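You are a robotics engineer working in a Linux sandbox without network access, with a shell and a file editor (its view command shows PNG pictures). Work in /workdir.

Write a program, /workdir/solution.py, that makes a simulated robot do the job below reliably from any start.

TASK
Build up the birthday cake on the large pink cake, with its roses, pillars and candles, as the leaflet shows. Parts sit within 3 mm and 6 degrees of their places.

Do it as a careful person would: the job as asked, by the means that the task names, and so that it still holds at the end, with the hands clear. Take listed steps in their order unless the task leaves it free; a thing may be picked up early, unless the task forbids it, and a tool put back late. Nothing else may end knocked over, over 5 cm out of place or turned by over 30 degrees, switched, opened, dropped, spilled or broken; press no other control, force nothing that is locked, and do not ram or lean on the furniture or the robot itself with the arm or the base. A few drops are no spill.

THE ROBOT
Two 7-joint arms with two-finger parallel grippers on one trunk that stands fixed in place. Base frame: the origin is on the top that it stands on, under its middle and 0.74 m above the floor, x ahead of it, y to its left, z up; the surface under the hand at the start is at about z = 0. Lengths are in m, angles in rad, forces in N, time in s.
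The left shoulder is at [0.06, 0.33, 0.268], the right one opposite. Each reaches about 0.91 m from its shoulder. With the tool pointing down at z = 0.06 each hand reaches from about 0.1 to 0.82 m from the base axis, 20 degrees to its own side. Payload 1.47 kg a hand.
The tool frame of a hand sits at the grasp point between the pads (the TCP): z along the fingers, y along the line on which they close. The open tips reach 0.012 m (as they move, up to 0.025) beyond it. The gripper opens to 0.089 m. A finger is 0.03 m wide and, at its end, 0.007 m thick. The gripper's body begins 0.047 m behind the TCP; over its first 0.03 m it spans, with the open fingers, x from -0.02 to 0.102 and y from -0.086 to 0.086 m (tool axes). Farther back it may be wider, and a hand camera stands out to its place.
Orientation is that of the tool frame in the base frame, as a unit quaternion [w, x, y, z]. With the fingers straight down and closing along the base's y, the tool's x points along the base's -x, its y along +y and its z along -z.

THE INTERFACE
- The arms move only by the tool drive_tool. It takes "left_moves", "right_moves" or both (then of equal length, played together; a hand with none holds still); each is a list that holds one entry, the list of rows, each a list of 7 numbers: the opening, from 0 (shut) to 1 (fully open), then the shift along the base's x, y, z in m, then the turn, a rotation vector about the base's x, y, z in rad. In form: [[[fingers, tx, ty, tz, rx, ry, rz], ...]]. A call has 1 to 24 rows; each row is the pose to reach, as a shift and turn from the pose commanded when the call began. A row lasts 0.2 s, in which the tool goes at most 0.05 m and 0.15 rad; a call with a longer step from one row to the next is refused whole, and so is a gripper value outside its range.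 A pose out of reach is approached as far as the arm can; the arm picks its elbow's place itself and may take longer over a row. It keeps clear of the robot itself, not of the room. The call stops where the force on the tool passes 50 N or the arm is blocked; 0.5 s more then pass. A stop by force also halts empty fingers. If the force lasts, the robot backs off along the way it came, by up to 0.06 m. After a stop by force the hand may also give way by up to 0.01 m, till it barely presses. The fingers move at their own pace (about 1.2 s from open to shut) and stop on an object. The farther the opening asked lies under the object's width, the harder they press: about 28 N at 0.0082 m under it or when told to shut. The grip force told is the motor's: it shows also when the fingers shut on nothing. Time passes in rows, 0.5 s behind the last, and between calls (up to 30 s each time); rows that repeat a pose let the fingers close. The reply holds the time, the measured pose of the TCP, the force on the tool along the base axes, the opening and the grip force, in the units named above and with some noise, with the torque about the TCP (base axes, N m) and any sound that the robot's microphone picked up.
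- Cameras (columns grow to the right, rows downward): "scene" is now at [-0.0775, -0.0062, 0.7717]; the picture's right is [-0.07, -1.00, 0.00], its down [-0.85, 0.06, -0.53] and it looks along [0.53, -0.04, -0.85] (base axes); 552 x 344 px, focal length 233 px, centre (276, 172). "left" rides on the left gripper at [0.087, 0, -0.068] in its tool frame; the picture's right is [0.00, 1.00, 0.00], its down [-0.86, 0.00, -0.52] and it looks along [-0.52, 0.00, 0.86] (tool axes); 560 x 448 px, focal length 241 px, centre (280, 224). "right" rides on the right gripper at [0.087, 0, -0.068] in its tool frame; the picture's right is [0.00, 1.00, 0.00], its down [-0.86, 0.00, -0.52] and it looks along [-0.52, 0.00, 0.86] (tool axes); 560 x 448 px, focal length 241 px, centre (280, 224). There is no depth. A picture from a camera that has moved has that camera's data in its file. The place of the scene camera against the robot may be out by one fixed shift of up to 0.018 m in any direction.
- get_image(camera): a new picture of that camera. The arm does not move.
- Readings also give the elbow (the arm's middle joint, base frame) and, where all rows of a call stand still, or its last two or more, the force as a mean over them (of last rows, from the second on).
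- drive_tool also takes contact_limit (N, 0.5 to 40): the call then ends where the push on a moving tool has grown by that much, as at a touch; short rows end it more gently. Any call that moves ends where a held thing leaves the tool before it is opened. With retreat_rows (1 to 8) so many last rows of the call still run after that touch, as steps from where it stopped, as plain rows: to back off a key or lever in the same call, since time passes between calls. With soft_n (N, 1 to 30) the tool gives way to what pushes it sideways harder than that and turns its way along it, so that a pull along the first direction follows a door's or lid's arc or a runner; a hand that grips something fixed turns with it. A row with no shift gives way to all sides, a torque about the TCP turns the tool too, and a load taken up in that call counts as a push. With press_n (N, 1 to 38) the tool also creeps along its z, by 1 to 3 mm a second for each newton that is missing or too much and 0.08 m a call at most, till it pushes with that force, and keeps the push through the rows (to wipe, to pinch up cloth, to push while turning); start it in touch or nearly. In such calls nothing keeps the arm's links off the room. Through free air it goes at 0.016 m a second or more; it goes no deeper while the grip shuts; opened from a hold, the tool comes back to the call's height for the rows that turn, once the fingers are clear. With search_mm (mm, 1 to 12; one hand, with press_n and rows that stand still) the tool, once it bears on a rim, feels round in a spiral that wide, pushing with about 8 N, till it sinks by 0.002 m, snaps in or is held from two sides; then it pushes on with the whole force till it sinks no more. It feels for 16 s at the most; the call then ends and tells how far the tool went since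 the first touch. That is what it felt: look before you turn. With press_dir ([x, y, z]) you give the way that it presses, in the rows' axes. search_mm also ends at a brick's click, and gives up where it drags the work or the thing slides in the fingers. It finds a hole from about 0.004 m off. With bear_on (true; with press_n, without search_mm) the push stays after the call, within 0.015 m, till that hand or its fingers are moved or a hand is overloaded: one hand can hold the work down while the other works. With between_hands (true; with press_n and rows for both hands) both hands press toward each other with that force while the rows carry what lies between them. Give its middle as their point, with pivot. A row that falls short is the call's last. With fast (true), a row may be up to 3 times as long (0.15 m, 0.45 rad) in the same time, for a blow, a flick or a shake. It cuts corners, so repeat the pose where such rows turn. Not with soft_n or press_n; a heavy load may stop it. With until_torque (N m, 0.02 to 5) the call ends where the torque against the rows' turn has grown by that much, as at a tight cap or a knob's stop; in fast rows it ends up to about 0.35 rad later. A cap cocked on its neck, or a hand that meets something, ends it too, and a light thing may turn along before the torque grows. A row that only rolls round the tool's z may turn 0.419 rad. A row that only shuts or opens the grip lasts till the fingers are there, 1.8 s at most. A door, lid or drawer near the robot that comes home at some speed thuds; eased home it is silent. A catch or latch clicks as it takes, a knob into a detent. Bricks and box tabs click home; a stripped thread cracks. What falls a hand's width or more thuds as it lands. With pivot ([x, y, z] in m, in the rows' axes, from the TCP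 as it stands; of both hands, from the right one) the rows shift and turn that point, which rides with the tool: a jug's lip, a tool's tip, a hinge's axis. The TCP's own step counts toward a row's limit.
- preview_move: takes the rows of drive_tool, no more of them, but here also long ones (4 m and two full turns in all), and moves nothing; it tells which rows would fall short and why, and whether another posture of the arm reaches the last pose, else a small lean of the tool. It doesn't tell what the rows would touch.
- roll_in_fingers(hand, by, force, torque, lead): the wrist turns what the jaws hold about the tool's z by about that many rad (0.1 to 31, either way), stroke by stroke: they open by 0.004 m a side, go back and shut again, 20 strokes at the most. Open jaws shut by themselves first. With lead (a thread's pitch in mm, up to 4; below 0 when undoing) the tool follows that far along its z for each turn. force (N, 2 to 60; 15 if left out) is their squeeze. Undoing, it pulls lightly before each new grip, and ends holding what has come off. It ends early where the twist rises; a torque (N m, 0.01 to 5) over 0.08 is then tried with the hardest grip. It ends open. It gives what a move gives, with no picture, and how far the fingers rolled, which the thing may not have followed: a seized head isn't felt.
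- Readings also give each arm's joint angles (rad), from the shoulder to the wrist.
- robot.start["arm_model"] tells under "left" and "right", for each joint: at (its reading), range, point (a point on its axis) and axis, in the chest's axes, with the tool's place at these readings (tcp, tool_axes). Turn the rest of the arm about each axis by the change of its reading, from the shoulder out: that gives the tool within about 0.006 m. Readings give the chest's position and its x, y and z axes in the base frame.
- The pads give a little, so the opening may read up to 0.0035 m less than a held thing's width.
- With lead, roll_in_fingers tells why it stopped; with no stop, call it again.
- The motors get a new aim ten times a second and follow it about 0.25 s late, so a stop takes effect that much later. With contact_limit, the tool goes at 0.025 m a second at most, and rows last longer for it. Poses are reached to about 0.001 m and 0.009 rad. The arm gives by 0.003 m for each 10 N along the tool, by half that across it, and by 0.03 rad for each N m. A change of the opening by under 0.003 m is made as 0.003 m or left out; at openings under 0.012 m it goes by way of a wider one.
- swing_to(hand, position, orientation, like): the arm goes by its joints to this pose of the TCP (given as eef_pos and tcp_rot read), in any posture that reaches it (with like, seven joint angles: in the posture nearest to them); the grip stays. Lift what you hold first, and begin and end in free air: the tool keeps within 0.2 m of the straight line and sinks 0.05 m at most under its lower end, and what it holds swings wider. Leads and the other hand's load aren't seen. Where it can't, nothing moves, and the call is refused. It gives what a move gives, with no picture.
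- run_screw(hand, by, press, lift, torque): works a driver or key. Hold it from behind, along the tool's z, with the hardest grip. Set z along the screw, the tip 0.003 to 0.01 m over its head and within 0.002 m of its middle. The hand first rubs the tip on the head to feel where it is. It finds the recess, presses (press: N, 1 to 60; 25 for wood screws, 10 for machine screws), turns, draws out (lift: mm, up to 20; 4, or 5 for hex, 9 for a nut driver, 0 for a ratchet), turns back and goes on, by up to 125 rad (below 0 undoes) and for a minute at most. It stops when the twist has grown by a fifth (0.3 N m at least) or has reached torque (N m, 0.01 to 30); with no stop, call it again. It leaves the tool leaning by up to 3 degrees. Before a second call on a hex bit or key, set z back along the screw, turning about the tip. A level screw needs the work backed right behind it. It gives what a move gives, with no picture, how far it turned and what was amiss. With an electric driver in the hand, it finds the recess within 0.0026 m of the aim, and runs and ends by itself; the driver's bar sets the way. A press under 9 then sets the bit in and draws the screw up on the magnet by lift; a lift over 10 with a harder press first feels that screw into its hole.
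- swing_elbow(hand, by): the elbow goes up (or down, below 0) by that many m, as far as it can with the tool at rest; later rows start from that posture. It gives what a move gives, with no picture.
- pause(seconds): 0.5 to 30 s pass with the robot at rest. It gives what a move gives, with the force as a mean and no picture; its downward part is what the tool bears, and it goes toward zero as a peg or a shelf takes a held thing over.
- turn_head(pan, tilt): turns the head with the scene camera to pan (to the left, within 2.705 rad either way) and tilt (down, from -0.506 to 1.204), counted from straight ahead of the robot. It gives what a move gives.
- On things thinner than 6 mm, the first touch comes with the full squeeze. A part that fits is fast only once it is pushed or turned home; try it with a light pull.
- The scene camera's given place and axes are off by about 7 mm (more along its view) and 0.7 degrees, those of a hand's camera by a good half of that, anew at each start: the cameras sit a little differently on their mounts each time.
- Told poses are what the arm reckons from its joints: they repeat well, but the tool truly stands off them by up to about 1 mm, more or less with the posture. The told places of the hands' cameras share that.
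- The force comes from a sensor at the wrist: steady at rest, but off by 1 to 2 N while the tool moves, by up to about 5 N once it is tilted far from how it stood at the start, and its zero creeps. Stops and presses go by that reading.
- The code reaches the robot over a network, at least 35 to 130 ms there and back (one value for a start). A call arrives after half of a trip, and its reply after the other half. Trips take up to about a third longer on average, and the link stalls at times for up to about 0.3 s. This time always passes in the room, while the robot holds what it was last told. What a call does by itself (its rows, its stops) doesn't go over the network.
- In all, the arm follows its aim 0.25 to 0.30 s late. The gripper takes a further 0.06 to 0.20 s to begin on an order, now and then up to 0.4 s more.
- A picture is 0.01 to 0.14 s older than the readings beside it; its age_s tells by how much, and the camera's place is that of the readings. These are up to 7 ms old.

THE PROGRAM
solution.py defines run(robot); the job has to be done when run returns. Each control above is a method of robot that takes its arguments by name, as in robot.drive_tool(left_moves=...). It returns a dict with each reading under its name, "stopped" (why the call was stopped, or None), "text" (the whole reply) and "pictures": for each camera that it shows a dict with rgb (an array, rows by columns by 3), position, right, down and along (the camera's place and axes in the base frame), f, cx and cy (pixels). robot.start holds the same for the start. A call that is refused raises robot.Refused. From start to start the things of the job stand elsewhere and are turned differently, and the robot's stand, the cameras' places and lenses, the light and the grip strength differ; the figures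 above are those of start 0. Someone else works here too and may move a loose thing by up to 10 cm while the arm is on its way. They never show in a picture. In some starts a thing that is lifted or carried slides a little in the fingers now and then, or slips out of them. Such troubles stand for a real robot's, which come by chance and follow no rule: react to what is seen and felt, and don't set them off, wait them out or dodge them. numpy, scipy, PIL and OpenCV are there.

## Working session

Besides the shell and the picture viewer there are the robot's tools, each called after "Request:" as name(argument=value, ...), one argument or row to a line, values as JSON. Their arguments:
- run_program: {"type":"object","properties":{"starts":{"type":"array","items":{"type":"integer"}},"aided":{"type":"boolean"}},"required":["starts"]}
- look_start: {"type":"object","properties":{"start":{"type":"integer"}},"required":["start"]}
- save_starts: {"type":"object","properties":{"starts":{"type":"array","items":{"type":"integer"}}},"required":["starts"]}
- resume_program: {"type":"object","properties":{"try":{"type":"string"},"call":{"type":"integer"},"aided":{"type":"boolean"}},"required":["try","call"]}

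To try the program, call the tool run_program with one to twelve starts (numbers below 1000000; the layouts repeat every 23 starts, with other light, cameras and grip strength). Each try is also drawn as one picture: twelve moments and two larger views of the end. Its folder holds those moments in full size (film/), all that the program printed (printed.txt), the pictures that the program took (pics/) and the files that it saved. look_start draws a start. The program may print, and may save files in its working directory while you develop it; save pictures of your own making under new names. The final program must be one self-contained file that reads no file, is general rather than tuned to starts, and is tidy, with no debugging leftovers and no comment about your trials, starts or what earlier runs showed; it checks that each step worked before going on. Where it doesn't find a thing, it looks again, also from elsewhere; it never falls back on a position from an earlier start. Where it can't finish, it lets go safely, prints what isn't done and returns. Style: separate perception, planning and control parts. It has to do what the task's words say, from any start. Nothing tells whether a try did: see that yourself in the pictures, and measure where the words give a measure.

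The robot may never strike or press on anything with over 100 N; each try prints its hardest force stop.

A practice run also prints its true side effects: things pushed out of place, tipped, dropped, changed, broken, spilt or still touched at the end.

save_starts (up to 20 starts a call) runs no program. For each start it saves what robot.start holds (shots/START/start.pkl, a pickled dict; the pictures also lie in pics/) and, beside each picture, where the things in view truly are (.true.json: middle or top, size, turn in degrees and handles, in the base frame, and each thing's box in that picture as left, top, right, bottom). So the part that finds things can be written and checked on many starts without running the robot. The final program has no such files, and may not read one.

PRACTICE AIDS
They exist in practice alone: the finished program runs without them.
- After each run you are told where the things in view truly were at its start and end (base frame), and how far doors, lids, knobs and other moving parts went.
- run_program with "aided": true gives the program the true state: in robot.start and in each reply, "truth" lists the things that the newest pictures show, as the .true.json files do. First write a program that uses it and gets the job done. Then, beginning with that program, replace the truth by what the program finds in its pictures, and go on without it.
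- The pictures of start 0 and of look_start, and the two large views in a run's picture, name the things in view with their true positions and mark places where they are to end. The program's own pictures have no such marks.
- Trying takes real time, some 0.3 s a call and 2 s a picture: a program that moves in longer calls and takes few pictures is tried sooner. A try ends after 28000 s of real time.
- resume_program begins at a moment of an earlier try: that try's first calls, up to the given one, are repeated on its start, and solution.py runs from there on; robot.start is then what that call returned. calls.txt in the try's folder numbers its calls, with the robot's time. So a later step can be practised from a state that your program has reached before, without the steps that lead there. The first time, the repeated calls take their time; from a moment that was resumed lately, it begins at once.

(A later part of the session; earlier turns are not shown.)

```bash
cd /workdir; ls src tmp; wc -l src/*; cat src/a_geometry.py src/b_robot.py
```

```text
src:
a_geometry.py
b_robot.py
c_world.py
d_view.py
e_scene.py
f_cakes.py
g_parts.py
m_plan.py
n_grasp.py
r_motion.py

tmp:
all.sh
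base.py
build.sh
cal0.pkl
cal1.pkl
cal11.pkl
cal13.pkl
cal18.pkl
cal19.pkl
cal2.pkl
cal3.pkl
cal4.pkl
cal6.pkl
cal7.pkl
cal9.pkl
devlog.py
exp_survey.py
fake.py
geo.py
kin.py
l0.png
l1.png
lay0.pkl
lay1.pkl
lay11.pkl
lay13.pkl
lay18.pkl
lay19.pkl
lay2.pkl
lay3.pkl
lay4.pkl
lay6.pkl
lay7.pkl
lay9.pkl
load.py
m.png
m2.png
mont.py
mos.npy
o1.txt
o2.txt
parts0.pkl
parts1.pkl
parts11.pkl
parts13.pkl
parts18.pkl
parts19.pkl
parts2.pkl
parts3.pkl
parts4.pkl
parts6.pkl
parts7.pkl
parts9.pkl
planeview.py
s.png
t1.py
t10.py
t11.py
t12.py
t13.py
t2.py
t3.py
t4.py
t5.py
t6.py
t7.py
t8.py
t9.py
tile.py
  190 src/a_geometry.py
  130 src/b_robot.py
  207 src/c_world.py
  135 src/d_view.py
   72 src/e_scene.py
  108 src/f_cakes.py
  174 src/g_parts.py
  171 src/m_plan.py
  146 src/n_grasp.py
  138 src/r_motion.py
 1471 total
"""Builds the two-tier birthday cake that the leaflet shows.

The order is the leaflet's: roses, pillars, separator plate, small cake, holders, candles.
The file has five parts: geometry, models, perception, planning and control.
Lengths are in metres and angles in radians. A pose is a 4 x 4 matrix in the base frame.
"""
import collections
import copy
import functools
import itertools

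import cv2
import numpy as np
from scipy import ndimage, optimize
from scipy.spatial.transform import Rotation

# ======================================================================================
# Geometry
# ======================================================================================

MM = 0.001
UP = np.array([0.0, 0.0, 1.0])


def norm(vectors):
    return np.sqrt(np.einsum('...i,...i', vectors, vectors))


def unit(vectors):
    vectors = np.asarray(vectors, float)
    return vectors / np.maximum(norm(vectors), 1e-12)[..., None]


def wrap(angle, period=2 * np.pi):
    return (angle + period / 2) % period - period / 2


def direction(azimuth, elevation=0.0):
    azimuth, elevation = np.broadcast_arrays(azimuth, elevation)
    level = np.cos(elevation)
    return np.stack([level * np.cos(azimuth), level * np.sin(azimuth), np.sin(elevation)], -1)


def azimuth_of(vectors):
    return np.arctan2(vectors[..., 1], vectors[..., 0])


def angle_between(a, b):
    return np.arccos(np.clip(np.sum(unit(a) * unit(b), -1), -1, 1))


def rotation(vectors):
    """Rotation matrices for rotation vectors of any batch shape."""
    vectors = np.array(vectors, float)
    return Rotation.from_rotvec(vectors.reshape(-1, 3)).as_matrix().reshape(vectors.shape + (3,))


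def about(axis, angles):
    """Rotation matrices about the x, y or z axis (0, 1 or 2)."""
    angles = np.asarray(angles, float)
    i, j = (axis + 1) % 3, (axis + 2) % 3
    matrix = np.zeros(angles.shape + (3, 3))
    matrix[..., axis, axis] = 1
    matrix[..., i, i] = matrix[..., j, j] = np.cos(angles)
    matrix[..., j, i] = np.sin(angles)
    matrix[..., i, j] = -matrix[..., j, i]
    return matrix


def rotation_vector(matrix):
    return Rotation.from_matrix(matrix).as_rotvec()


def axes_along(z, x_hint=(0.8, 0.6, 1e-3)):
    """Axes with the given z, and x as near to the hint as it can be."""
    z = unit(z)
    y = unit(np.cross(z, x_hint))
    return np.stack(np.broadcast_arrays(np.cross(y, z), y, z), -1)


def frame(axes=np.eye(3), origin=(0.0, 0.0, 0.0)):
    axes, origin = np.asarray(axes, float), np.asarray(origin, float)
    pose = np.zeros(np.broadcast_shapes(axes.shape[:-2], origin.shape[:-1]) + (4, 4))
    pose[..., :3, :3], pose[..., :3, 3], pose[..., 3, 3] = axes, origin, 1
    return pose


def inverse(pose):
    back = np.swapaxes(pose[..., :3, :3], -1, -2)
    return frame(back, -(back @ pose[..., :3, 3:])[..., 0])


def shifted(pose, shift):
    return frame(pose[..., :3, :3], pose[..., :3, 3] + shift)


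def transform(pose, points):
    """Points (m, 3) as placed by each of the poses (..., 4, 4)."""
    return points @ np.swapaxes(pose[..., :3, :3], -1, -2) + pose[..., None, :3, 3]


def grid(*axes):
    """Every combination of the given values, one to a row."""
    return np.stack(np.meshgrid(*axes, indexing='ij'), -1).reshape(-1, len(axes))


def slab(origin, rays, half):
    """Where rays enter and leave the slab |x| <= half."""
    rays = np.where(np.abs(rays) < 1e-9, 1e-9, rays)
    a, b = (-half - origin) / rays, (half - origin) / rays
    return np.minimum(a, b), np.maximum(a, b)


class Solid:
    """A convex body round the origin of its pose; `reach` is the radius that bounds it."""

    def __init__(self, pose, reach):
        self.pose, self.reach = pose, reach
        self.axes, self.centre = pose[:3, :3], pose[:3, 3]

    def distance(self, points):
        """Signed distance from the surface."""
        excess = self.excess((points - self.centre) @ self.axes)
        return norm(np.maximum(excess, 0)) + np.minimum(excess.max(-1), 0)

    def hit(self, origin, rays):
        """How far along each ray the body is met; infinite for a miss."""
        enter, leave = self.span((origin - self.centre) @ self.axes, rays @ self.axes)
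        return np.where((enter < leave) & (enter > 0), enter, np.inf)


class Ball(Solid):
    def __init__(self, centre, radius):
        super().__init__(frame(origin=centre), radius)

    def excess(self, local):
        return norm(local)[..., None] - self.reach

    def span(self, origin, rays):
        middle = -(rays @ origin)
        half = np.sqrt(np.maximum(middle ** 2 - origin @ origin + self.reach ** 2, 0))
        return middle - half, middle + half


class Box(Solid):
    def __init__(self, pose, half):
        self.half = np.array(half, float)
        super().__init__(pose, norm(self.half))

    @classmethod
    def between(cls, a, b, half_x, half_y):
        """A bar from a to b whose first axis lies along x as far as it can."""
        a, b = np.array(a, float), np.array(b, float)
        pose = frame(axes_along(b - a, (1, 0, 0)), (a + b) / 2)
        return cls(pose, (half_x, half_y, norm(b - a) / 2 + min(half_x, half_y)))

    def moved(self, pose):
        return Box(pose @ self.pose, self.half)

    def excess(self, local):
        return np.abs(local) - self.half

    def span(self, origin, rays):
        enter, leave = slab(origin, rays, self.half)
        return enter.max(-1), leave.min(-1)

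    def balls(self):
        """Overlapping balls (x, y, z, radius) that fill the box but for its edges."""
        radius = self.half.min()
        spans = self.half - radius
        centres = grid(*(np.linspace(-s, s, 1 + int(np.ceil(1.25 * s / radius - 0.05))) for s in spans))
        return np.c_[transform(self.pose, centres), np.full(len(centres), radius)]


class Cylinder(Solid):
    def __init__(self, start, axis, length, radius):
        self.half, self.radius = length / 2, radius
        super().__init__(frame(axes_along(axis), start + unit(axis) * self.half), np.hypot(self.half, radius))

    def excess(self, local):
        return np.stack([norm(local[..., :2]) - self.radius, np.abs(local[..., 2]) - self.half], -1)

    def span(self, origin, rays):
        square = np.maximum(norm(rays[..., :2]) ** 2, 1e-12)
        middle = -(rays[..., :2] @ origin[:2]) / square
        half = np.sqrt(np.maximum(middle ** 2 - (origin[:2] @ origin[:2] - self.radius ** 2) / square, 0))
        enter, leave = slab(origin[2], rays[..., 2], self.half)
        return np.maximum(enter, middle - half), np.minimum(leave, middle + half)


# ======================================================================================
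# Models: the robot
# ======================================================================================

HANDS = ('left', 'right')
OTHER = {'left': 'right', 'right': 'left'}
WIDEST = 89 * MM
PAD_HALF_WIDTH, PAD_LENGTH = 15 * MM, 38 * MM
MOUNT = frame(np.array([[0, 1, 0], [-0.8558, 0, -0.5173], [-0.5173, 0, 0.8558]]).T, (0.087, 0, -0.068))
HEAD_POST = [Cylinder(np.zeros(3), UP, 0.2, 0.06), Box(frame(origin=(0.02, 0, 0.13)), (0.09, 0.035, 0.07)),
             Cylinder(np.array([-0.05, 0, 0.15]), UP, 0.75, 0.075)]


def finger_reach(opening):
    """How far the finger tips stand beyond the tool's origin; they swing on 55 mm links."""
    sideways = 35.5 * MM - (WIDEST - opening) / 2
    return np.sqrt((55 * MM) ** 2 - sideways ** 2) - 30 * MM


def hand_boxes(opening):
    """The hand in the tool frame, as two lists of boxes: the fingers and the rest."""
    gap, tip = opening / 2 / MM, finger_reach(opening) / MM
    knuckle = np.array([46, -44]) + np.array([32, -21]) * opening / WIDEST

    def block(centre, half, axes=np.eye(3)):
        return Box(frame(axes, np.array(centre) * MM), np.array(half) * MM)

    def link(side, a, b, half_x, half_y):
        ends = [np.array([0, side * y, z]) * MM for y, z in (a, b)]
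        return Box.between(*ends, half_x * MM, half_y * MM)

    fingers, rest = [], []
    for side in (-1, 1):
        fingers += [block((0, side * (gap + 3.5), tip - 19), (15, 3.5, 19)),
                    block((0, side * (gap + 8.5), tip - 27), (9, 4.5, 18))]
        rest += [link(side, (gap + 10, tip - 47), (20, -68), 15, 7),
                 link(side, (gap + 13, tip - 45), knuckle, 9, 9),
                 link(side, knuckle, (35, -85), 9, 9),
                 block((0, side * 47, -165), (10, 10, 10))]
    rest += [block((4.5, 0, -66), (27, 51, 19)), block((0, 0, -112), (37, 50, 37)),
             block((-44, 0, -100), (14, 17, 20)), block((0, 0, -225), (40, 40, 78)),
             block((95, 0, -82), (16, 16, 16), MOUNT[:3, :3]),
             Box.between(np.array([85, 0, -92]) * MM, np.array([38, 0, -124]) * MM, 7 * MM, 7 * MM)]
    return fingers, rest


def hand_balls(opening):
    """The hand as balls (x, y, z, radius) in the tool frame; all but the fingers get some slack."""
    fingers, rest = hand_boxes(opening)
    corners = grid([-14 * MM, 14 * MM], np.outer([-1, 1], opening / 2 + np.array([1, 6]) * MM).ravel(),
                   [finger_reach(opening) - 1 * MM], [1 * MM])
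    return np.vstack([corners] + [box.balls() for box in fingers] + [box.balls() + [0, 0, 0, 3 * MM] for box in rest])


class Arm:
    """Kinematics of one arm, from the model in the start reading."""

    LIMIT_MARGIN = np.array([0.3, 0.15, 0.3, 0.15, 0.35, 0.12, 0.4])
    COLUMN = [(0, 0.11), (0.08, 0.07), (0.14, 0.07), (0.2, 0.07), (0.26, 0.075)]
    BALL_RADII = np.array([80, 80, 80, 100, 85, 70, 62, 62, 70, 58, 58, 58]) * MM

    def __init__(self, start, hand):
        model = start['arm_model'][hand]
        chest = frame(np.array(start['chest axes']).T, start['chest position'])
        self.low, self.high = np.array(model['range']).T
        self.points = transform(chest, np.array(model['point']))
        self.axes = unit(np.array(model['axis']) @ chest[:3, :3].T)
        tool_axes = rotation(rotation_vector(np.array(model['tool_axes']).T))
        self.tool = chest @ frame(tool_axes, model['tcp'])
        self.tool, self.points, self.axes = (x[0] for x in self.forward(-np.array([model['at']])))
        self.shoulder = self.points[1]
        self.column = np.array([[*(self.shoulder - UP * drop), radius] for drop, radius in self.COLUMN])
        self.signs = np.sign(self.axes[range(7), [2, 1, 2, 1, 2, 1, 2]])

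    def forward(self, joints):
        """Tool poses, and a point on and the direction of each joint's axis, for joints (n, 7)."""
        turns = rotation(joints[:, :, None] * self.axes)
        axes, shift = np.tile(np.eye(3), (len(joints), 1, 1)), np.zeros((len(joints), 3))
        points, directions = [], []
        for j in range(7):
            points.append(axes @ self.points[j] + shift)
            directions.append(axes @ self.axes[j])
            axes = axes @ turns[:, j]
            shift = points[-1] - axes @ self.points[j]
        return frame(axes, shift) @ self.tool, np.stack(points, 1), np.stack(directions, 1)

    def postures(self, poses):
        """Elbow-up joints (..., 2, 7) for both wrist branches, and whether each is usable."""
        upper, fore, wrist = np.diff(self.points[[1, 3, 4, 6]], axis=0)
        motion = (poses @ inverse(self.tool))[..., None, :, :]
        turned = motion[..., :3, :3]
        flange = turned @ self.points[6] + motion[..., :3, 3] - self.shoulder
        branch = np.array([1.0, -1.0])
        centre = (flange - turned[..., 2] * wrist[2]) * np.ones((2, 1))
        for _ in range(9):
            span, swivel = norm(centre), azimuth_of(centre)
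            slope = np.arctan2(norm(centre[..., :2]), centre[..., 2])
            spread = (upper @ upper - fore @ fore) / span
            cosines = (span + spread) / 2 / norm(upper), (span - spread) / 2 / norm(fore)
            lean = slope - np.arccos(np.clip(cosines[0], -1, 1)) - np.arctan2(upper[0], upper[2])
            bend = slope + np.arccos(np.clip(cosines[1], -1, 1)) - np.arctan2(fore[0], fore[2])
            forearm = about(2, swivel) @ about(1, bend)
            rest = np.swapaxes(forearm, -1, -2) @ turned
            twist = np.arctan2(branch * rest[..., 1, 2], branch * rest[..., 0, 2])
            nod = branch * np.arccos(np.clip(rest[..., 2, 2], -1, 1))
            previous, centre = centre, flange - forearm @ about(2, twist) @ about(1, nod) @ wrist
        roll = np.arctan2(branch * rest[..., 2, 1], -branch * rest[..., 2, 0])
        joints = np.stack([swivel, lean, 0 * lean, bend - lean, twist, nod, roll], -1) * self.signs
        usable = (norm(centre - previous) < 2 * MM) & (np.maximum(*np.abs(cosines)) < 0.992)
        within = (joints > self.low + self.LIMIT_MARGIN) & (joints < self.high - self.LIMIT_MARGIN)
        return joints, usable & within.all(-1)

    def balls(self, joints, hand):
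        """Centres (n, m, 3) and radii (m) of balls that cover the arm and the hand's balls."""
        tools, points, axes = self.forward(joints)
        shoulder, upper_end, elbow, wrist, flange = (points[:, j] for j in (1, 2, 3, 4, 6))
        along = axes[:, 4] * np.sign(np.sum(axes[:, 4] * (wrist - elbow), -1))[:, None]
        centres = [shoulder + (upper_end - shoulder) * share for share in (0.35, 0.6, 0.85)]
        centres += [elbow] + [wrist - along * back for back in (0.33, 0.26, 0.19, 0.12, 0.05)]
        centres += [wrist - axes[:, 5] * 0.04, wrist + axes[:, 5] * 0.04, (2 * wrist + flange) / 3]
        centres = np.concatenate([np.stack(centres, 1), transform(tools, hand[:, :3])], 1)
        return centres, np.r_[self.BALL_RADII, hand[:, 3]]

    def solids(self, joints, tool, opening):
        """The arm and its hand as solids, to tell what they hide."""
        centres, radii = self.balls(joints[None], np.zeros((0, 4)))
        balls = np.vstack([self.column, np.c_[centres[0], radii]])
        return [Ball(ball[:3], ball[3]) for ball in balls] + [box.moved(tool) for box in sum(hand_boxes(opening), [])]
```

```bash
cd /workdir; cat src/c_world.py src/d_view.py
```

```text
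# ======================================================================================
# Models: the things of the job
# ======================================================================================

class Shape:
    """A body of revolution. Its frame lies in the middle of its top, with z down its axis.

    The profile lists (depth, radius, colour of the surface that follows), and the holes in
    its top are (x, y, radius), all in millimetres. A part is pinched at one of the depths in
    `grips`, and what lies beyond the depth `shoulder` goes into its hole.
    """

    def __init__(self, name, profile, holes=(), grips=(), shoulder=0):
        self.name, self.grips, self.shoulder = name, np.array(grips) * MM, shoulder * MM
        self.depths, self.radii = np.array([row[:2] for row in profile], float).T * MM
        self.colours = [row[2] for row in profile]
        self.length, self.radius = self.depths[-1], self.radii.max()
        levels = np.linspace(0, self.length, 100)
        self.middle = np.average(levels, weights=self.radius_at(levels) ** 2)
        holes = np.array(holes, float).reshape(-1, 3) * MM
        self.holes, self.bores = holes * [1, 1, 0], holes[:, 2]

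    def radius_at(self, depths):
        return np.interp(depths, self.depths, self.radii, 0, 0)

    def balls(self, pose):
        """Balls (x, y, z, radius) that roughly fill the body at a pose."""
        found = []
        for start, end, radius, _ in self.sections():
            size = min(radius, 9 * MM)
            across = np.linspace(size - radius, radius - size, int(np.ceil(radius / size * 1.5 - 0.5)))
            centres = grid(across, across, np.linspace(start, end, 2 + int((end - start) / size)))
            centres = centres[norm(centres[:, :2]) < radius - size / 2]
            found.append(np.c_[transform(pose, centres), np.full(len(centres), size)])
        return np.vstack(found)

    def sections(self):
        """Cylinders (from, to, radius, colour) that cover the body."""
        found = []
        for i in np.flatnonzero(np.diff(self.depths) > 0):
            start, end, radius = self.depths[i], self.depths[i + 1], self.radii[i:i + 2].max()
            if found and abs(found[-1][2] - radius) < 1.3 * MM:
                start, radius = found[-1][0], max(radius, found.pop()[2])
            found.append((start, end, radius, self.colours[i]))
        return found


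def rose(colour):
    head = [(0, 2.5), (1, 5), (3.2, 7.7), (6.6, 10.4), (14, 10.4), (17, 8.2)]
    stem = [(17, 2.9), (34, 2.9), (37, 1.7)]
    return Shape(colour + ' rose', [(*row, colour) for row in head] + [(*row, 'dull') for row in stem],
                 grips=[10], shoulder=17)


def plain(colour, *profile):
    return [(*row, colour) for row in profile]


def ring_of_holes(count, radius, first, bore):
    return [(*(radius * direction(np.radians(first + 360 * i / count)))[:2], bore) for i in range(count)]


ROSES = {colour: rose(colour) for colour in ('red', 'yellow')}
PILLAR = Shape('pillar', plain('white', (0, 11.3), (5, 11.3), (12, 8.6), (45, 8.6), (46, 11.3), (50, 11.3),
                               (50, 4.8), (66, 4.8), (72, 1.8)), grips=[3, 22, 33, 48, 61], shoulder=50)
HOLDER = Shape('holder', plain('gold', (0, 8.3), (14.5, 7.7), (15, 3), (31, 3), (33, 2)), grips=[7], shoulder=15)
CANDLE = Shape('candle', plain('blue', (0, 2.5), (4, 4.5), (55, 4.5), (57, 3.5)), grips=[14, 24], shoulder=45)
PLATE = Shape('plate', plain('white', (0, 3), (3, 6), (25, 6), (25, 55.5), (30, 55.5)), grips=[9, 14], shoulder=30)
BIG_CAKE = Shape('large cake', plain('pink', (0, 97), (73, 97)) + plain('gold', (73, 115), (77, 115)),
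                 ring_of_holes(6, 75, 0, 3.7) + ring_of_holes(4, 40, 45, 5.6))
SMALL_CAKE = Shape('small cake', plain('white', (0, 53), (51, 53)) + plain('gold', (51, 72), (55, 72)),
                   ring_of_holes(4, 30, 45, 3.7))

# The grey board, seen from below. Its racks are (x of each hole, y, height above the table, bore).
MAT_HALF = np.array([0.42, 0.15, 0.005])
MAT_TOP = 2 * MAT_HALF[2]
RACKS = [(range(-375, -264, 55), 110, 32, 3.7), (range(-375, -264, 55), 50, 32, 3.7),
         (range(-365, -199, 55), -110, 34, 5.6), (range(170, 306, 45), 55, 30, 3.7),
         (range(215, 366, 50), 115, 22, 5.0)]
BOARD = Shape('board', plain('grey', (0, 1), (32, 1)), [(x, y, bore) for xs, y, _, bore in RACKS[:4] for x in xs])
STAND_PLACE, STAND_RADIUS, STAND_TOP = np.array([0.29, -0.06, 0]), 36 * MM, 38 * MM

# The leaflet: a sheet on a stand. It leans back by the first angle, or by the second if it lies on its back.
SHEET_HALF = np.array([0, 0.21, 0.1485])
SHEET_LEANS = np.radians([26.8, 50.7])

PLATFORMS = ('board', BIG_CAKE.name, PLATE.name, SMALL_CAKE.name)


def upright(origin, yaw=0.0):
    """The pose of a shape that stands with its top at the origin."""
    return frame(about(2, yaw) @ about(0, np.pi), origin)


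class Obstacle:
    """Anything that the arms keep clear of."""

    def __init__(self, name, solids, colour=None):
        self.name, self.colour = name, colour
        self.fill(solids)

    def solids_of(self, *colours):
        return self.solids if self.colour in colours else []

    def fill(self, solids):
        self.solids = solids
        self.centre = np.mean([solid.centre for solid in solids], 0)
        self.reach = max(norm(solid.centre - self.centre) + solid.reach for solid in solids)

    def distance(self, points):
        return np.min([solid.distance(points) for solid in self.solids], 0)


class Thing(Obstacle):
    """A thing of the job, with its shape and its pose."""

    def __init__(self, shape, pose):
        self.name, self.shape = shape.name, shape
        self.place(pose)

    def place(self, pose):
        self.pose, self.top, self.axis = pose, pose[:3, 3], pose[:3, 2]
        self.middle = self.point(self.shape.middle)
        self.fill([Cylinder(self.point(a), self.axis, b - a, r) for a, b, r, _ in self.shape.sections()])

    def point(self, depth):
        return self.top + self.axis * depth

    def solids_of(self, *colours):
        return [solid for solid, section in zip(self.solids, self.shape.sections()) if section[3] in colours]

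    def holes(self):
        return transform(self.pose, self.shape.holes)


def board_at(pose):
    """The board with its racks and the small cake's stand."""
    table = BOARD.length
    blocks = [((0, 0, table - MAT_HALF[2]), MAT_HALF)]
    for xs, y, height, _ in RACKS:
        blocks.append((np.array([np.mean(xs), y, table / MM - height / 2]) * MM,
                       np.array([np.ptp(xs) / 2 + 18, 14.5, height / 2]) * MM))
    foot = transform(pose, STAND_PLACE[None])[0] * [1, 1, 0]
    solids = [Box(pose @ frame(origin=centre), half) for centre, half in blocks]
    return Obstacle('board', solids + [Cylinder(foot, UP, STAND_TOP, STAND_RADIUS)])


def leaflet_at(sheet):
    """The leaflet with the stand behind it; the sheet's pose lies in its middle, with x the way it faces."""
    ridge = transform(sheet, SHEET_HALF[None] * [0, 0, 1])[0]
    back = -unit(sheet[:3, 0] * [1, 1, 0])
    heel = ridge * [1, 1, 0] + back * 0.06
    rear = frame(axes_along(ridge - heel, back), (ridge + heel) / 2)
    return Obstacle('leaflet', [Box(sheet @ frame(origin=(-3 * MM, 0, 0)), SHEET_HALF + 4 * MM),
                                Box(rear @ frame(origin=(-0.03, 0, -0.02)), (0.03, 0.17, ridge[2] / 2 - 0.02)),
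                                Box(frame(axes_along(UP, back), heel - back * 0.09), (0.095, 0.21, 6 * MM))], 'white')


def level_under(points, platforms):
    """The height of the highest platform over or under each point; the table is at 0."""
    level = np.zeros(points.shape[:-1])
    for solid in platforms:
        within = solid.distance(points * [1, 1, 0] + solid.centre * UP) < 0
        level = np.maximum(level, within * (solid.centre[2] + np.ravel(solid.half)[-1]))
    return level


class World:
    """What is known to stand on the table."""

    ROOM = 30 * MM

    def __init__(self):
        self.items = [Obstacle('head post', HEAD_POST)]
        self.floor = 0.27

    def add(self, item):
        self.items.append(item)
        return item

    def things(self):
        return [item for item in self.items if isinstance(item, Thing)]

    def solids(self, ignore=()):
        return [solid for item in self.items if item not in ignore for solid in item.solids]

    def platforms(self, spot, radius):
        """The level-topped solids near a spot on which a part could rest; the mat comes first."""
        large = [solid for item in self.items if item.name in PLATFORMS for solid in item.solids]
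        return large[:1] + [solid for solid in large[1:] if solid.distance(spot) < radius]

    def clearance(self, centres, radii, ignore=()):
        """The least gap, up to ROOM, between each set of balls (n, m, 3) and the world."""
        points, radii = centres.reshape(-1, 3), np.broadcast_to(radii, centres.shape[:2]).ravel()
        gaps = np.minimum(points[:, 2] - np.minimum(radii, 0.06) - self.floor, self.ROOM)
        squares, low, high = norm(points) ** 2, points.min(0), points.max(0)
        for item in self.items:
            span = item.reach + self.ROOM
            if item in ignore or norm(np.clip(item.centre, low, high) - item.centre) > span + radii.max():
                continue
            apart = squares - 2 * (points @ item.centre) + item.centre @ item.centre
            near = np.flatnonzero(apart < (span + radii) ** 2)
            for solid in item.solids if len(near) else ():
                gaps[near] = np.minimum(gaps[near], solid.distance(points[near]) - radii[near])
        return gaps.reshape(centres.shape[:2]).min(1)


# ======================================================================================
# Perception: pictures
# ======================================================================================

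def ramp(values, start, end):
    """0 at `start`, 1 at `end`, and linear between them."""
    return np.clip((values - start) / (end - start), 0, 1)


def sample(image, pixels, outside=0.0):
    """The image, read between its pixels at the given (column, row) places."""
    flat = np.asarray(pixels, np.float32).reshape(-1, 2)
    count, width = len(flat), 1024
    flat = np.pad(flat, ((0, -count % width), (0, 0))).reshape(-1, width, 2)
    values = cv2.remap(image, flat, None, cv2.INTER_LINEAR, borderValue=(outside,) * 4)
    return values.reshape((-1,) + image.shape[2:])[:count].reshape(pixels.shape[:-1] + image.shape[2:])


def tints_of(rgb):
    """An image of log brightness, and of red and blue against green as log ratios."""
    logs = np.log(cv2.GaussianBlur(rgb.astype(np.float32), (0, 0), 0.6) + 4)
    return np.dstack([logs[..., 1], logs[..., 0] - logs[..., 1], logs[..., 2] - logs[..., 1]])


class View:
    """One picture with the pose of its camera: x to the right, y down and z along the view."""

    def __init__(self, picture, hand=None):
        self.hand, self.rgb, self.robot = hand, np.asarray(picture['rgb']), []
        self.tints, self.focal = tints_of(self.rgb), float(picture['f'])
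        self.middle = np.array([picture['cx'], picture['cy']]) - 0.5
        self.size = np.array(self.rgb.shape[1::-1])
        axes = np.array([picture[key] for key in ('right', 'down', 'along')], float).T
        self.pose = frame(rotation(rotation_vector(axes)), picture['position'])

    @property
    def eye(self):
        return self.pose[:3, 3]

    def project(self, points):
        """Pixels (column, row) of points; those behind the camera fall far outside."""
        local = (points - self.eye) @ self.pose[:3, :3]
        ahead = local[..., 2:]
        return np.where(ahead > 0.01, self.middle + self.focal * local[..., :2] / np.maximum(ahead, 0.01), -1e4)

    def rays(self, pixels):
        flat = (pixels - self.middle) / self.focal
        return unit(np.concatenate([flat, np.ones_like(flat[..., :1])], -1) @ self.pose[:3, :3].T)

    def on_level(self, pixels, height):
        rays = self.rays(pixels)
        return self.eye + rays * ((height - self.eye[2]) / np.minimum(rays[..., 2], -1e-3))[..., None]

    def shows(self, pixels, margin=0):
        return ((pixels >= margin) & (pixels <= self.size - 1 - margin)).all(-1)

    def depth_of(self, solids):
        """How far each pixel sees before it meets one of the solids, erring on the near side."""
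        columns, rows = (np.arange(0.5, size, 2) for size in self.size)
        rays = self.rays(np.stack(np.meshgrid(columns, rows), -1))
        depth = np.full(rays.shape[:2], 9.0, np.float32)
        for solid in solids:
            local = (solid.centre - self.eye) @ self.pose[:3, :3]
            if local[2] + solid.reach < 0.02:
                continue
            ahead = np.maximum(local[2] + np.array([-1, 1]) * solid.reach, 0.01)[:, None, None]
            corners = self.middle + self.focal * (local[:2] + np.array([[-1], [1]]) * solid.reach) / ahead
            low, high = (np.clip(end / 2, 0, 1e4).astype(int) for end in (corners.min((0, 1)), corners.max((0, 1)) + 3))
            window = np.s_[low[1]:high[1], low[0]:high[0]]
            depth[window] = np.minimum(depth[window], solid.hit(self.eye, rays[window]))
        return cv2.resize(cv2.erode(depth, np.ones((3, 3))), tuple(self.size), interpolation=cv2.INTER_NEAREST)

    def past(self, solids=()):
        """The same view, knowing that the robot and these solids hide what lies behind them."""
        other = copy.copy(self)
        other.screen = self.depth_of([*self.robot, *solids])
        return other

    def blind_to(self, solids):
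        """The same view, with nothing seen in front of these solids either."""
        other = copy.copy(self)
        other.screen = np.where(self.depth_of(solids) < np.minimum(self.screen + 0.03, 5), 0, self.screen) if solids else self.screen
        return other

    def sees(self, points, slack=3 * MM):
        """Whether points lie in the picture with nothing known before them."""
        pixels = self.project(points)
        column, row = np.moveaxis(np.clip(np.round(pixels), 0, self.size - 1).astype(int), -1, 0)
        return self.shows(pixels, 2) & (self.screen[row, column] > norm(points - self.eye) - slack)


def likeness(colour, tints):
    """How much tints (..., 3) look like a named colour, from 0 to 1."""
    light, red, blue = np.moveaxis(tints, -1, 0)
    return {
        'red': lambda: ramp(red, 0.55, 0.9) * ramp(blue, -0.7, -0.3),
        'yellow': lambda: ramp(blue, -0.65, -1.05) * ramp(red, 0.6, 0.42),
        'gold': lambda: ramp(red + blue, -0.25, -0.42) * ramp(blue, -0.3, -0.5),
        'blue': lambda: ramp(blue - red, 0.17, 0.4),
        'white': lambda: ramp(blue, -0.33, -0.22) * ramp(red + blue, 0.1, 0) * ramp(light + 2 * (red - blue), 4.8, 5.3),
        'pink': lambda: ramp(red, 0.04, 0.1) * ramp(blue, -0.13, -0.05) * ramp(light, 4.4, 4.8),
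        'grey': lambda: ramp(red - blue, 0.16, 0.06) * ramp(red, 0.09, 0.04) * ramp(np.abs(light - 4.3), 1.2, 0.8),
        'dull': lambda: 0.7 * np.maximum(ramp(red - blue, 0.55, 0.35), ramp(light, 4.7, 4.2)),
        'wood': lambda: ramp(red - blue, 0.3, 0.45) * ramp(red, 0.06, 0.14) * ramp(blue, -0.15, -0.25),
    }[colour]()


def contrast(tints, others):
    """How clearly two colours differ, from 0 to 1."""
    difference = norm((tints - others) * np.array([1, 2, 2], np.float32))
    return difference / (difference + 0.35)


def pooled(views, images, points, doubt=0.3):
    """The mean of the images at the points, over the views that see them; unseen points get 0."""
    total, count = 0, doubt
    for view, image in zip(views, images):
        seen = view.sees(points)
        total, count = total + seen * sample(image, view.project(points)), count + seen
    return total / count


def search(score, start, spread, random, rounds=12, count=80):
    """Climbs to a peak of a score that takes many rows of values at once; returns the values and their score."""
    middle, scatter, weights = np.array(start, float), np.diag(spread), np.log(count // 5 + 0.5) - np.log1p(range(count // 5))
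    weights /= weights.sum()
    for _ in range(rounds):
        steps = random.normal(size=(count // 2, len(middle))) @ scatter.T
        steps = np.vstack([steps, -steps])
        best = steps[np.argsort(-score(middle + steps))[:len(weights)]]
        middle = middle + weights @ best
        scatter = np.linalg.cholesky(0.25 * scatter @ scatter.T + 0.75 * (best.T * weights) @ best)
    return middle, score(middle[None])[0]
```

```bash
cd /workdir; cat src/e_scene.py src/f_cakes.py
```

```text
# ======================================================================================
# Perception: the table's layout
# ======================================================================================

def find_mat(view):
    """The pose of the grey rectangle that has wood all round it, and how well it fits (0 to 1)."""
    picture = np.dstack([likeness(colour, view.tints) for colour in ('grey', 'wood')])
    step = 5 * MM
    across = np.arange(-0.85, 0.85, step)
    inner = np.round(2 * MAT_HALF[1::-1] / step).astype(int)
    best = (0.0, None)
    for yaw in np.radians(np.arange(0, 180, 1.5)):
        cells = transform(frame(about(2, yaw), (0.45, 0, MAT_TOP)), grid(across, across, [0]))
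        pixels = view.project(cells.reshape(len(across), -1, 3))
        colours = sample(picture, pixels)
        inside = cv2.boxFilter(colours, -1, tuple(inner), normalize=False) / inner.prod()
        around = cv2.boxFilter(colours, -1, tuple(inner + 16), normalize=False) / inner.prod() - inside
        score = (inside - around) @ [1, -1] * ramp(around[..., 1], 0.05, 0.15)
        score *= np.hypot(across, across[:, None]) < 0.4
        if score.max() > best[0]:
            best = (score.max(), frame(about(2, yaw), cells[score.argmax()]))
    return best[1], best[0]


def find_board(views, mat):
    """The board's pose from the holes in its racks, given roughly where the mat lies; and the fit."""
    turns = np.radians(np.arange(-5, 5.1, 0.2))
    rough = upright(mat[:3, 3] + UP * (BOARD.length - MAT_TOP), azimuth_of(mat[:3, 0]))
    return match_holes(views, BOARD, rough, 0.06, np.r_[turns, turns + np.pi])


def colour_cast(views, board):
    """How far a camera's tints are off, judged by the grey mat in its views."""
    points = transform(board, grid(np.linspace(-0.4, 0.4, 40), np.linspace(-0.13, 0.13, 13), [BOARD.length - MAT_TOP]))
    tints = np.vstack([sample(view.tints, view.project(points[view.sees(points)])) for view in views])
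    warmth = tints[:, 1] - tints[:, 2]
    return (np.median(tints[warmth < np.median(warmth)], 0) - [0, -0.06, 0.01]) * [0, 1, 1]


def find_leaflet(views, board, random):
    """The pose of the pale sheet that stands beside the board, and how well it fits (0 to 1)."""
    border = np.array([(0, a, b) for a, b in grid(*[np.linspace(-1, 1, 7)] * 2) if max(abs(a), abs(b)) == 1])
    face = SHEET_HALF * grid([0], *[np.linspace(-0.75, 0.75, 4)] * 2)

    def sheet(values, lean):
        return frame(about(2, values[..., 2]) @ about(1, -lean), values * [1, 1, 0]) @ frame(origin=SHEET_HALF * UP)

    def score(values, lean, band):
        sheets = sheet(values, lean)
        points = transform(sheets, np.vstack([face, border * (SHEET_HALF - band), border * (SHEET_HALF + band)]))
        total, count = 0, 1.5
        for view in views:
            in_front = np.sum(unit(view.eye - sheets[:, :3, 3]) * sheets[:, :3, 0], -1) > 0.25
            seen = (view.sees(points) * in_front[:, None])[:, :-len(border)]
            inside, inner, outer = np.split(sample(view.tints, view.project(points)), [len(face), -len(border)], 1)
            edge = likeness('white', inner) * contrast(inner, outer) * (1 - likeness('white', outer))
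            total, count = total + seen * np.hstack([likeness('white', inside) - 0.2, 2 * edge - 0.2]), count + seen
        return (total / count).mean(1)

    tries = grid(np.arange(0, 1, 0.05), np.arange(-0.9, 0.9, 0.05), np.radians(np.arange(0, 360, 15)))
    local = transform(inverse(board), tries * [1, 1, 0])
    tries = tries[(np.abs(local[:, :2]) > MAT_HALF[:2] - 0.03).any(1) & (norm(local) < 0.8)]
    found = []
    for lean in SHEET_LEANS:
        for values in tries[np.argsort(-score(tries, lean, 0.04))[:5]]:
            for band in (0.025, 0.01, 0.004):
                values, fit = search(functools.partial(score, lean=lean, band=band), values,
                                     band * np.array([1, 1, 5]), random, 5, 40)
            found.append((sheet(values, lean), fit))
    return max(found, key=lambda entry: entry[1])


# ======================================================================================
# Perception: the cakes, their holes, and where the cameras sit on the hands
# ======================================================================================

def circle(count):
    return direction(np.linspace(0, 2 * np.pi, count, endpoint=False))


def find_pink_disc(views, area):
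    """The middle of the large cake's top to within a centimetre, or None; `area` is the mat's pose."""
    step = 5 * MM
    along, across = np.arange(-0.55, 0.55, step), np.arange(-0.3, 0.3, step)
    cells = transform(area, grid(along, across, [BIG_CAKE.length])).reshape(len(along), -1, 3)
    pink = pooled(views, [likeness('pink', view.tints) for view in views], cells)
    disc = cv2.getStructuringElement(cv2.MORPH_ELLIPSE, (int(2 * BIG_CAKE.radii[0] / step),) * 2)
    score = cv2.filter2D(pink, -1, disc / disc.sum(), borderType=cv2.BORDER_CONSTANT)
    return cells.reshape(-1, 3)[score.argmax()] if score.max() > 0.3 else None


def dark_spots(view, pose, half):
    """A map, a millimetre to the cell, of small dark spots in the plane of a cake's top."""
    across = np.arange(-half, half + 1) * MM
    cells = transform(pose, grid(across, across, [0])).reshape(len(across), -1, 3)
    green = sample(view.rgb[..., 1].astype(np.float32), view.project(cells))
    spot = cv2.GaussianBlur(green, (0, 0), 1.8)
    around = cv2.morphologyEx(spot, cv2.MORPH_CLOSE, cv2.getStructuringElement(cv2.MORPH_ELLIPSE, (17, 17)))
    seen = cv2.erode(view.sees(cells).astype(np.uint8), np.ones((7, 7)))
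    return cv2.GaussianBlur(np.minimum(1 - spot / (around + 1), 0.5) * seen, (0, 0), 1.2)


def match_holes(views, shape, pose, span, turns):
    """The pose within `span` and the turns at which the shape's holes best lie on dark spots, and the fit."""
    reach, radius = int(span / MM), int(norm(shape.holes).max() / MM) + 3
    half, size = reach + radius, 2 * reach + 1
    spots = np.mean([dark_spots(view, pose, half) for view in views], 0)
    best = (-1.0, pose)
    for turn in turns:
        corners = np.round(shape.holes[:, :2] @ about(2, turn)[:2, :2].T / MM).astype(int) + radius
        score = np.mean([spots[i:i + size, j:j + size] for i, j in corners], 0)
        if score.max() > best[0]:
            shift = (np.array(np.unravel_index(score.argmax(), score.shape)) - reach) * MM
            best = (score.max(), pose @ frame(about(2, turn), (*shift, 0)))
    return best[1], best[0]


def spot_holes(view, shape, pose, span=2.5 * MM):
    """Where each hole's rim truly shows near its expected place (n, 3), and whether it shows clearly."""
    shifts = grid(*[np.linspace(-span, span, 21)] * 2, [0])
    rim = circle(24)
    green = view.rgb[..., 1].astype(np.float32)
    places, clear = [], []
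    for hole, bore in zip(shape.holes, shape.bores):
        width = max(0.6 * MM, 0.7 * norm(view.eye - pose[:3, 3]) / view.focal)
        rings = transform(pose, hole + shifts[:, None] + np.array([bore - width, bore + width])[:, None, None, None] * rim)
        inner, outer = sample(green, view.project(rings))
        score = np.sqrt(np.clip(1 - inner / (outer + 1), 0, 0.6)).mean(1)
        weight = np.maximum(score - 0.85 * score.max(), 0) + 1e-9
        shift = weight @ shifts / weight.sum()
        places.append(transform(pose, (hole + shift)[None])[0])
        seen = view.sees(rings[1, score.argmax()]).mean()
        clear.append(score.max() > 0.38 and seen > 0.85 and np.abs(shift).max() < 0.85 * span)
    return np.array(places), np.array(clear)


def first_hole_is_red(views, pose):
    """Whether the red rings lie round the large cake's even holes, and the yellow ones round the odd."""
    rings = transform(pose, BIG_CAKE.holes[:6, None] + 7.3 * MM * circle(20))
    blue = pooled(views, [view.tints[..., 2] for view in views], rings).mean(1)
    return blue[::2].sum() > blue[1::2].sum()


def nudge(values):
    """A small motion from a shift and a rotation vector."""
    return frame(rotation(values[3:]), values[:3])


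def calibrate(views, top):
    """Finds the large cake's pose and both cameras' mounts together, from the holes seen in the views.

    Returns the pose, the mounts and the share of the sightings that agree with them.
    """
    start, fit = max((match_holes([view], BIG_CAKE, upright(top), 25 * MM, np.radians(np.arange(0, 180, 1.5)))
                      for view in views), key=lambda found: found[1])
    sightings = []
    for view in views:
        pose, fit = match_holes([view], BIG_CAKE, start, 25 * MM, np.radians(np.arange(-3, 3.1, 0.75)))
        places, clear = spot_holes(view, BIG_CAKE, pose)
        if clear.sum() >= 5:
            sightings.append((view, BIG_CAKE.holes[clear], view.rays(view.project(places[clear])) @ view.pose[:3, :3]))

    def unpack(values):
        mounts = {hand: MOUNT @ nudge(values[6 * i:6 * i + 6]) for i, hand in enumerate(HANDS)}
        return start @ frame(about(2, values[15]), values[12:15]), mounts

    def errors(values):
        pose, mounts = unpack(values)
        found = [values[:12] / np.tile([3 * MM] * 3 + [0.012] * 3, 2), values[14:15] / (0.3 * MM)]
        for view, holes, rays in sightings:
            local = transform(inverse(view.tool @ mounts[view.hand]) @ pose, holes)
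            found.append((local - rays * norm(local)[:, None]).ravel() / (0.7 * MM))
        return np.concatenate(found)

    fitted = optimize.least_squares(errors, np.zeros(16), loss='soft_l1', x_scale=1e-3)
    agreeing = norm(fitted.fun[13:].reshape(-1, 3)) < 2.5
    counts = [sum(view.hand == hand for view, _, _ in sightings) for hand in HANDS]
    return *unpack(fitted.x), agreeing.mean() if min(counts) >= 3 else 0.0
```

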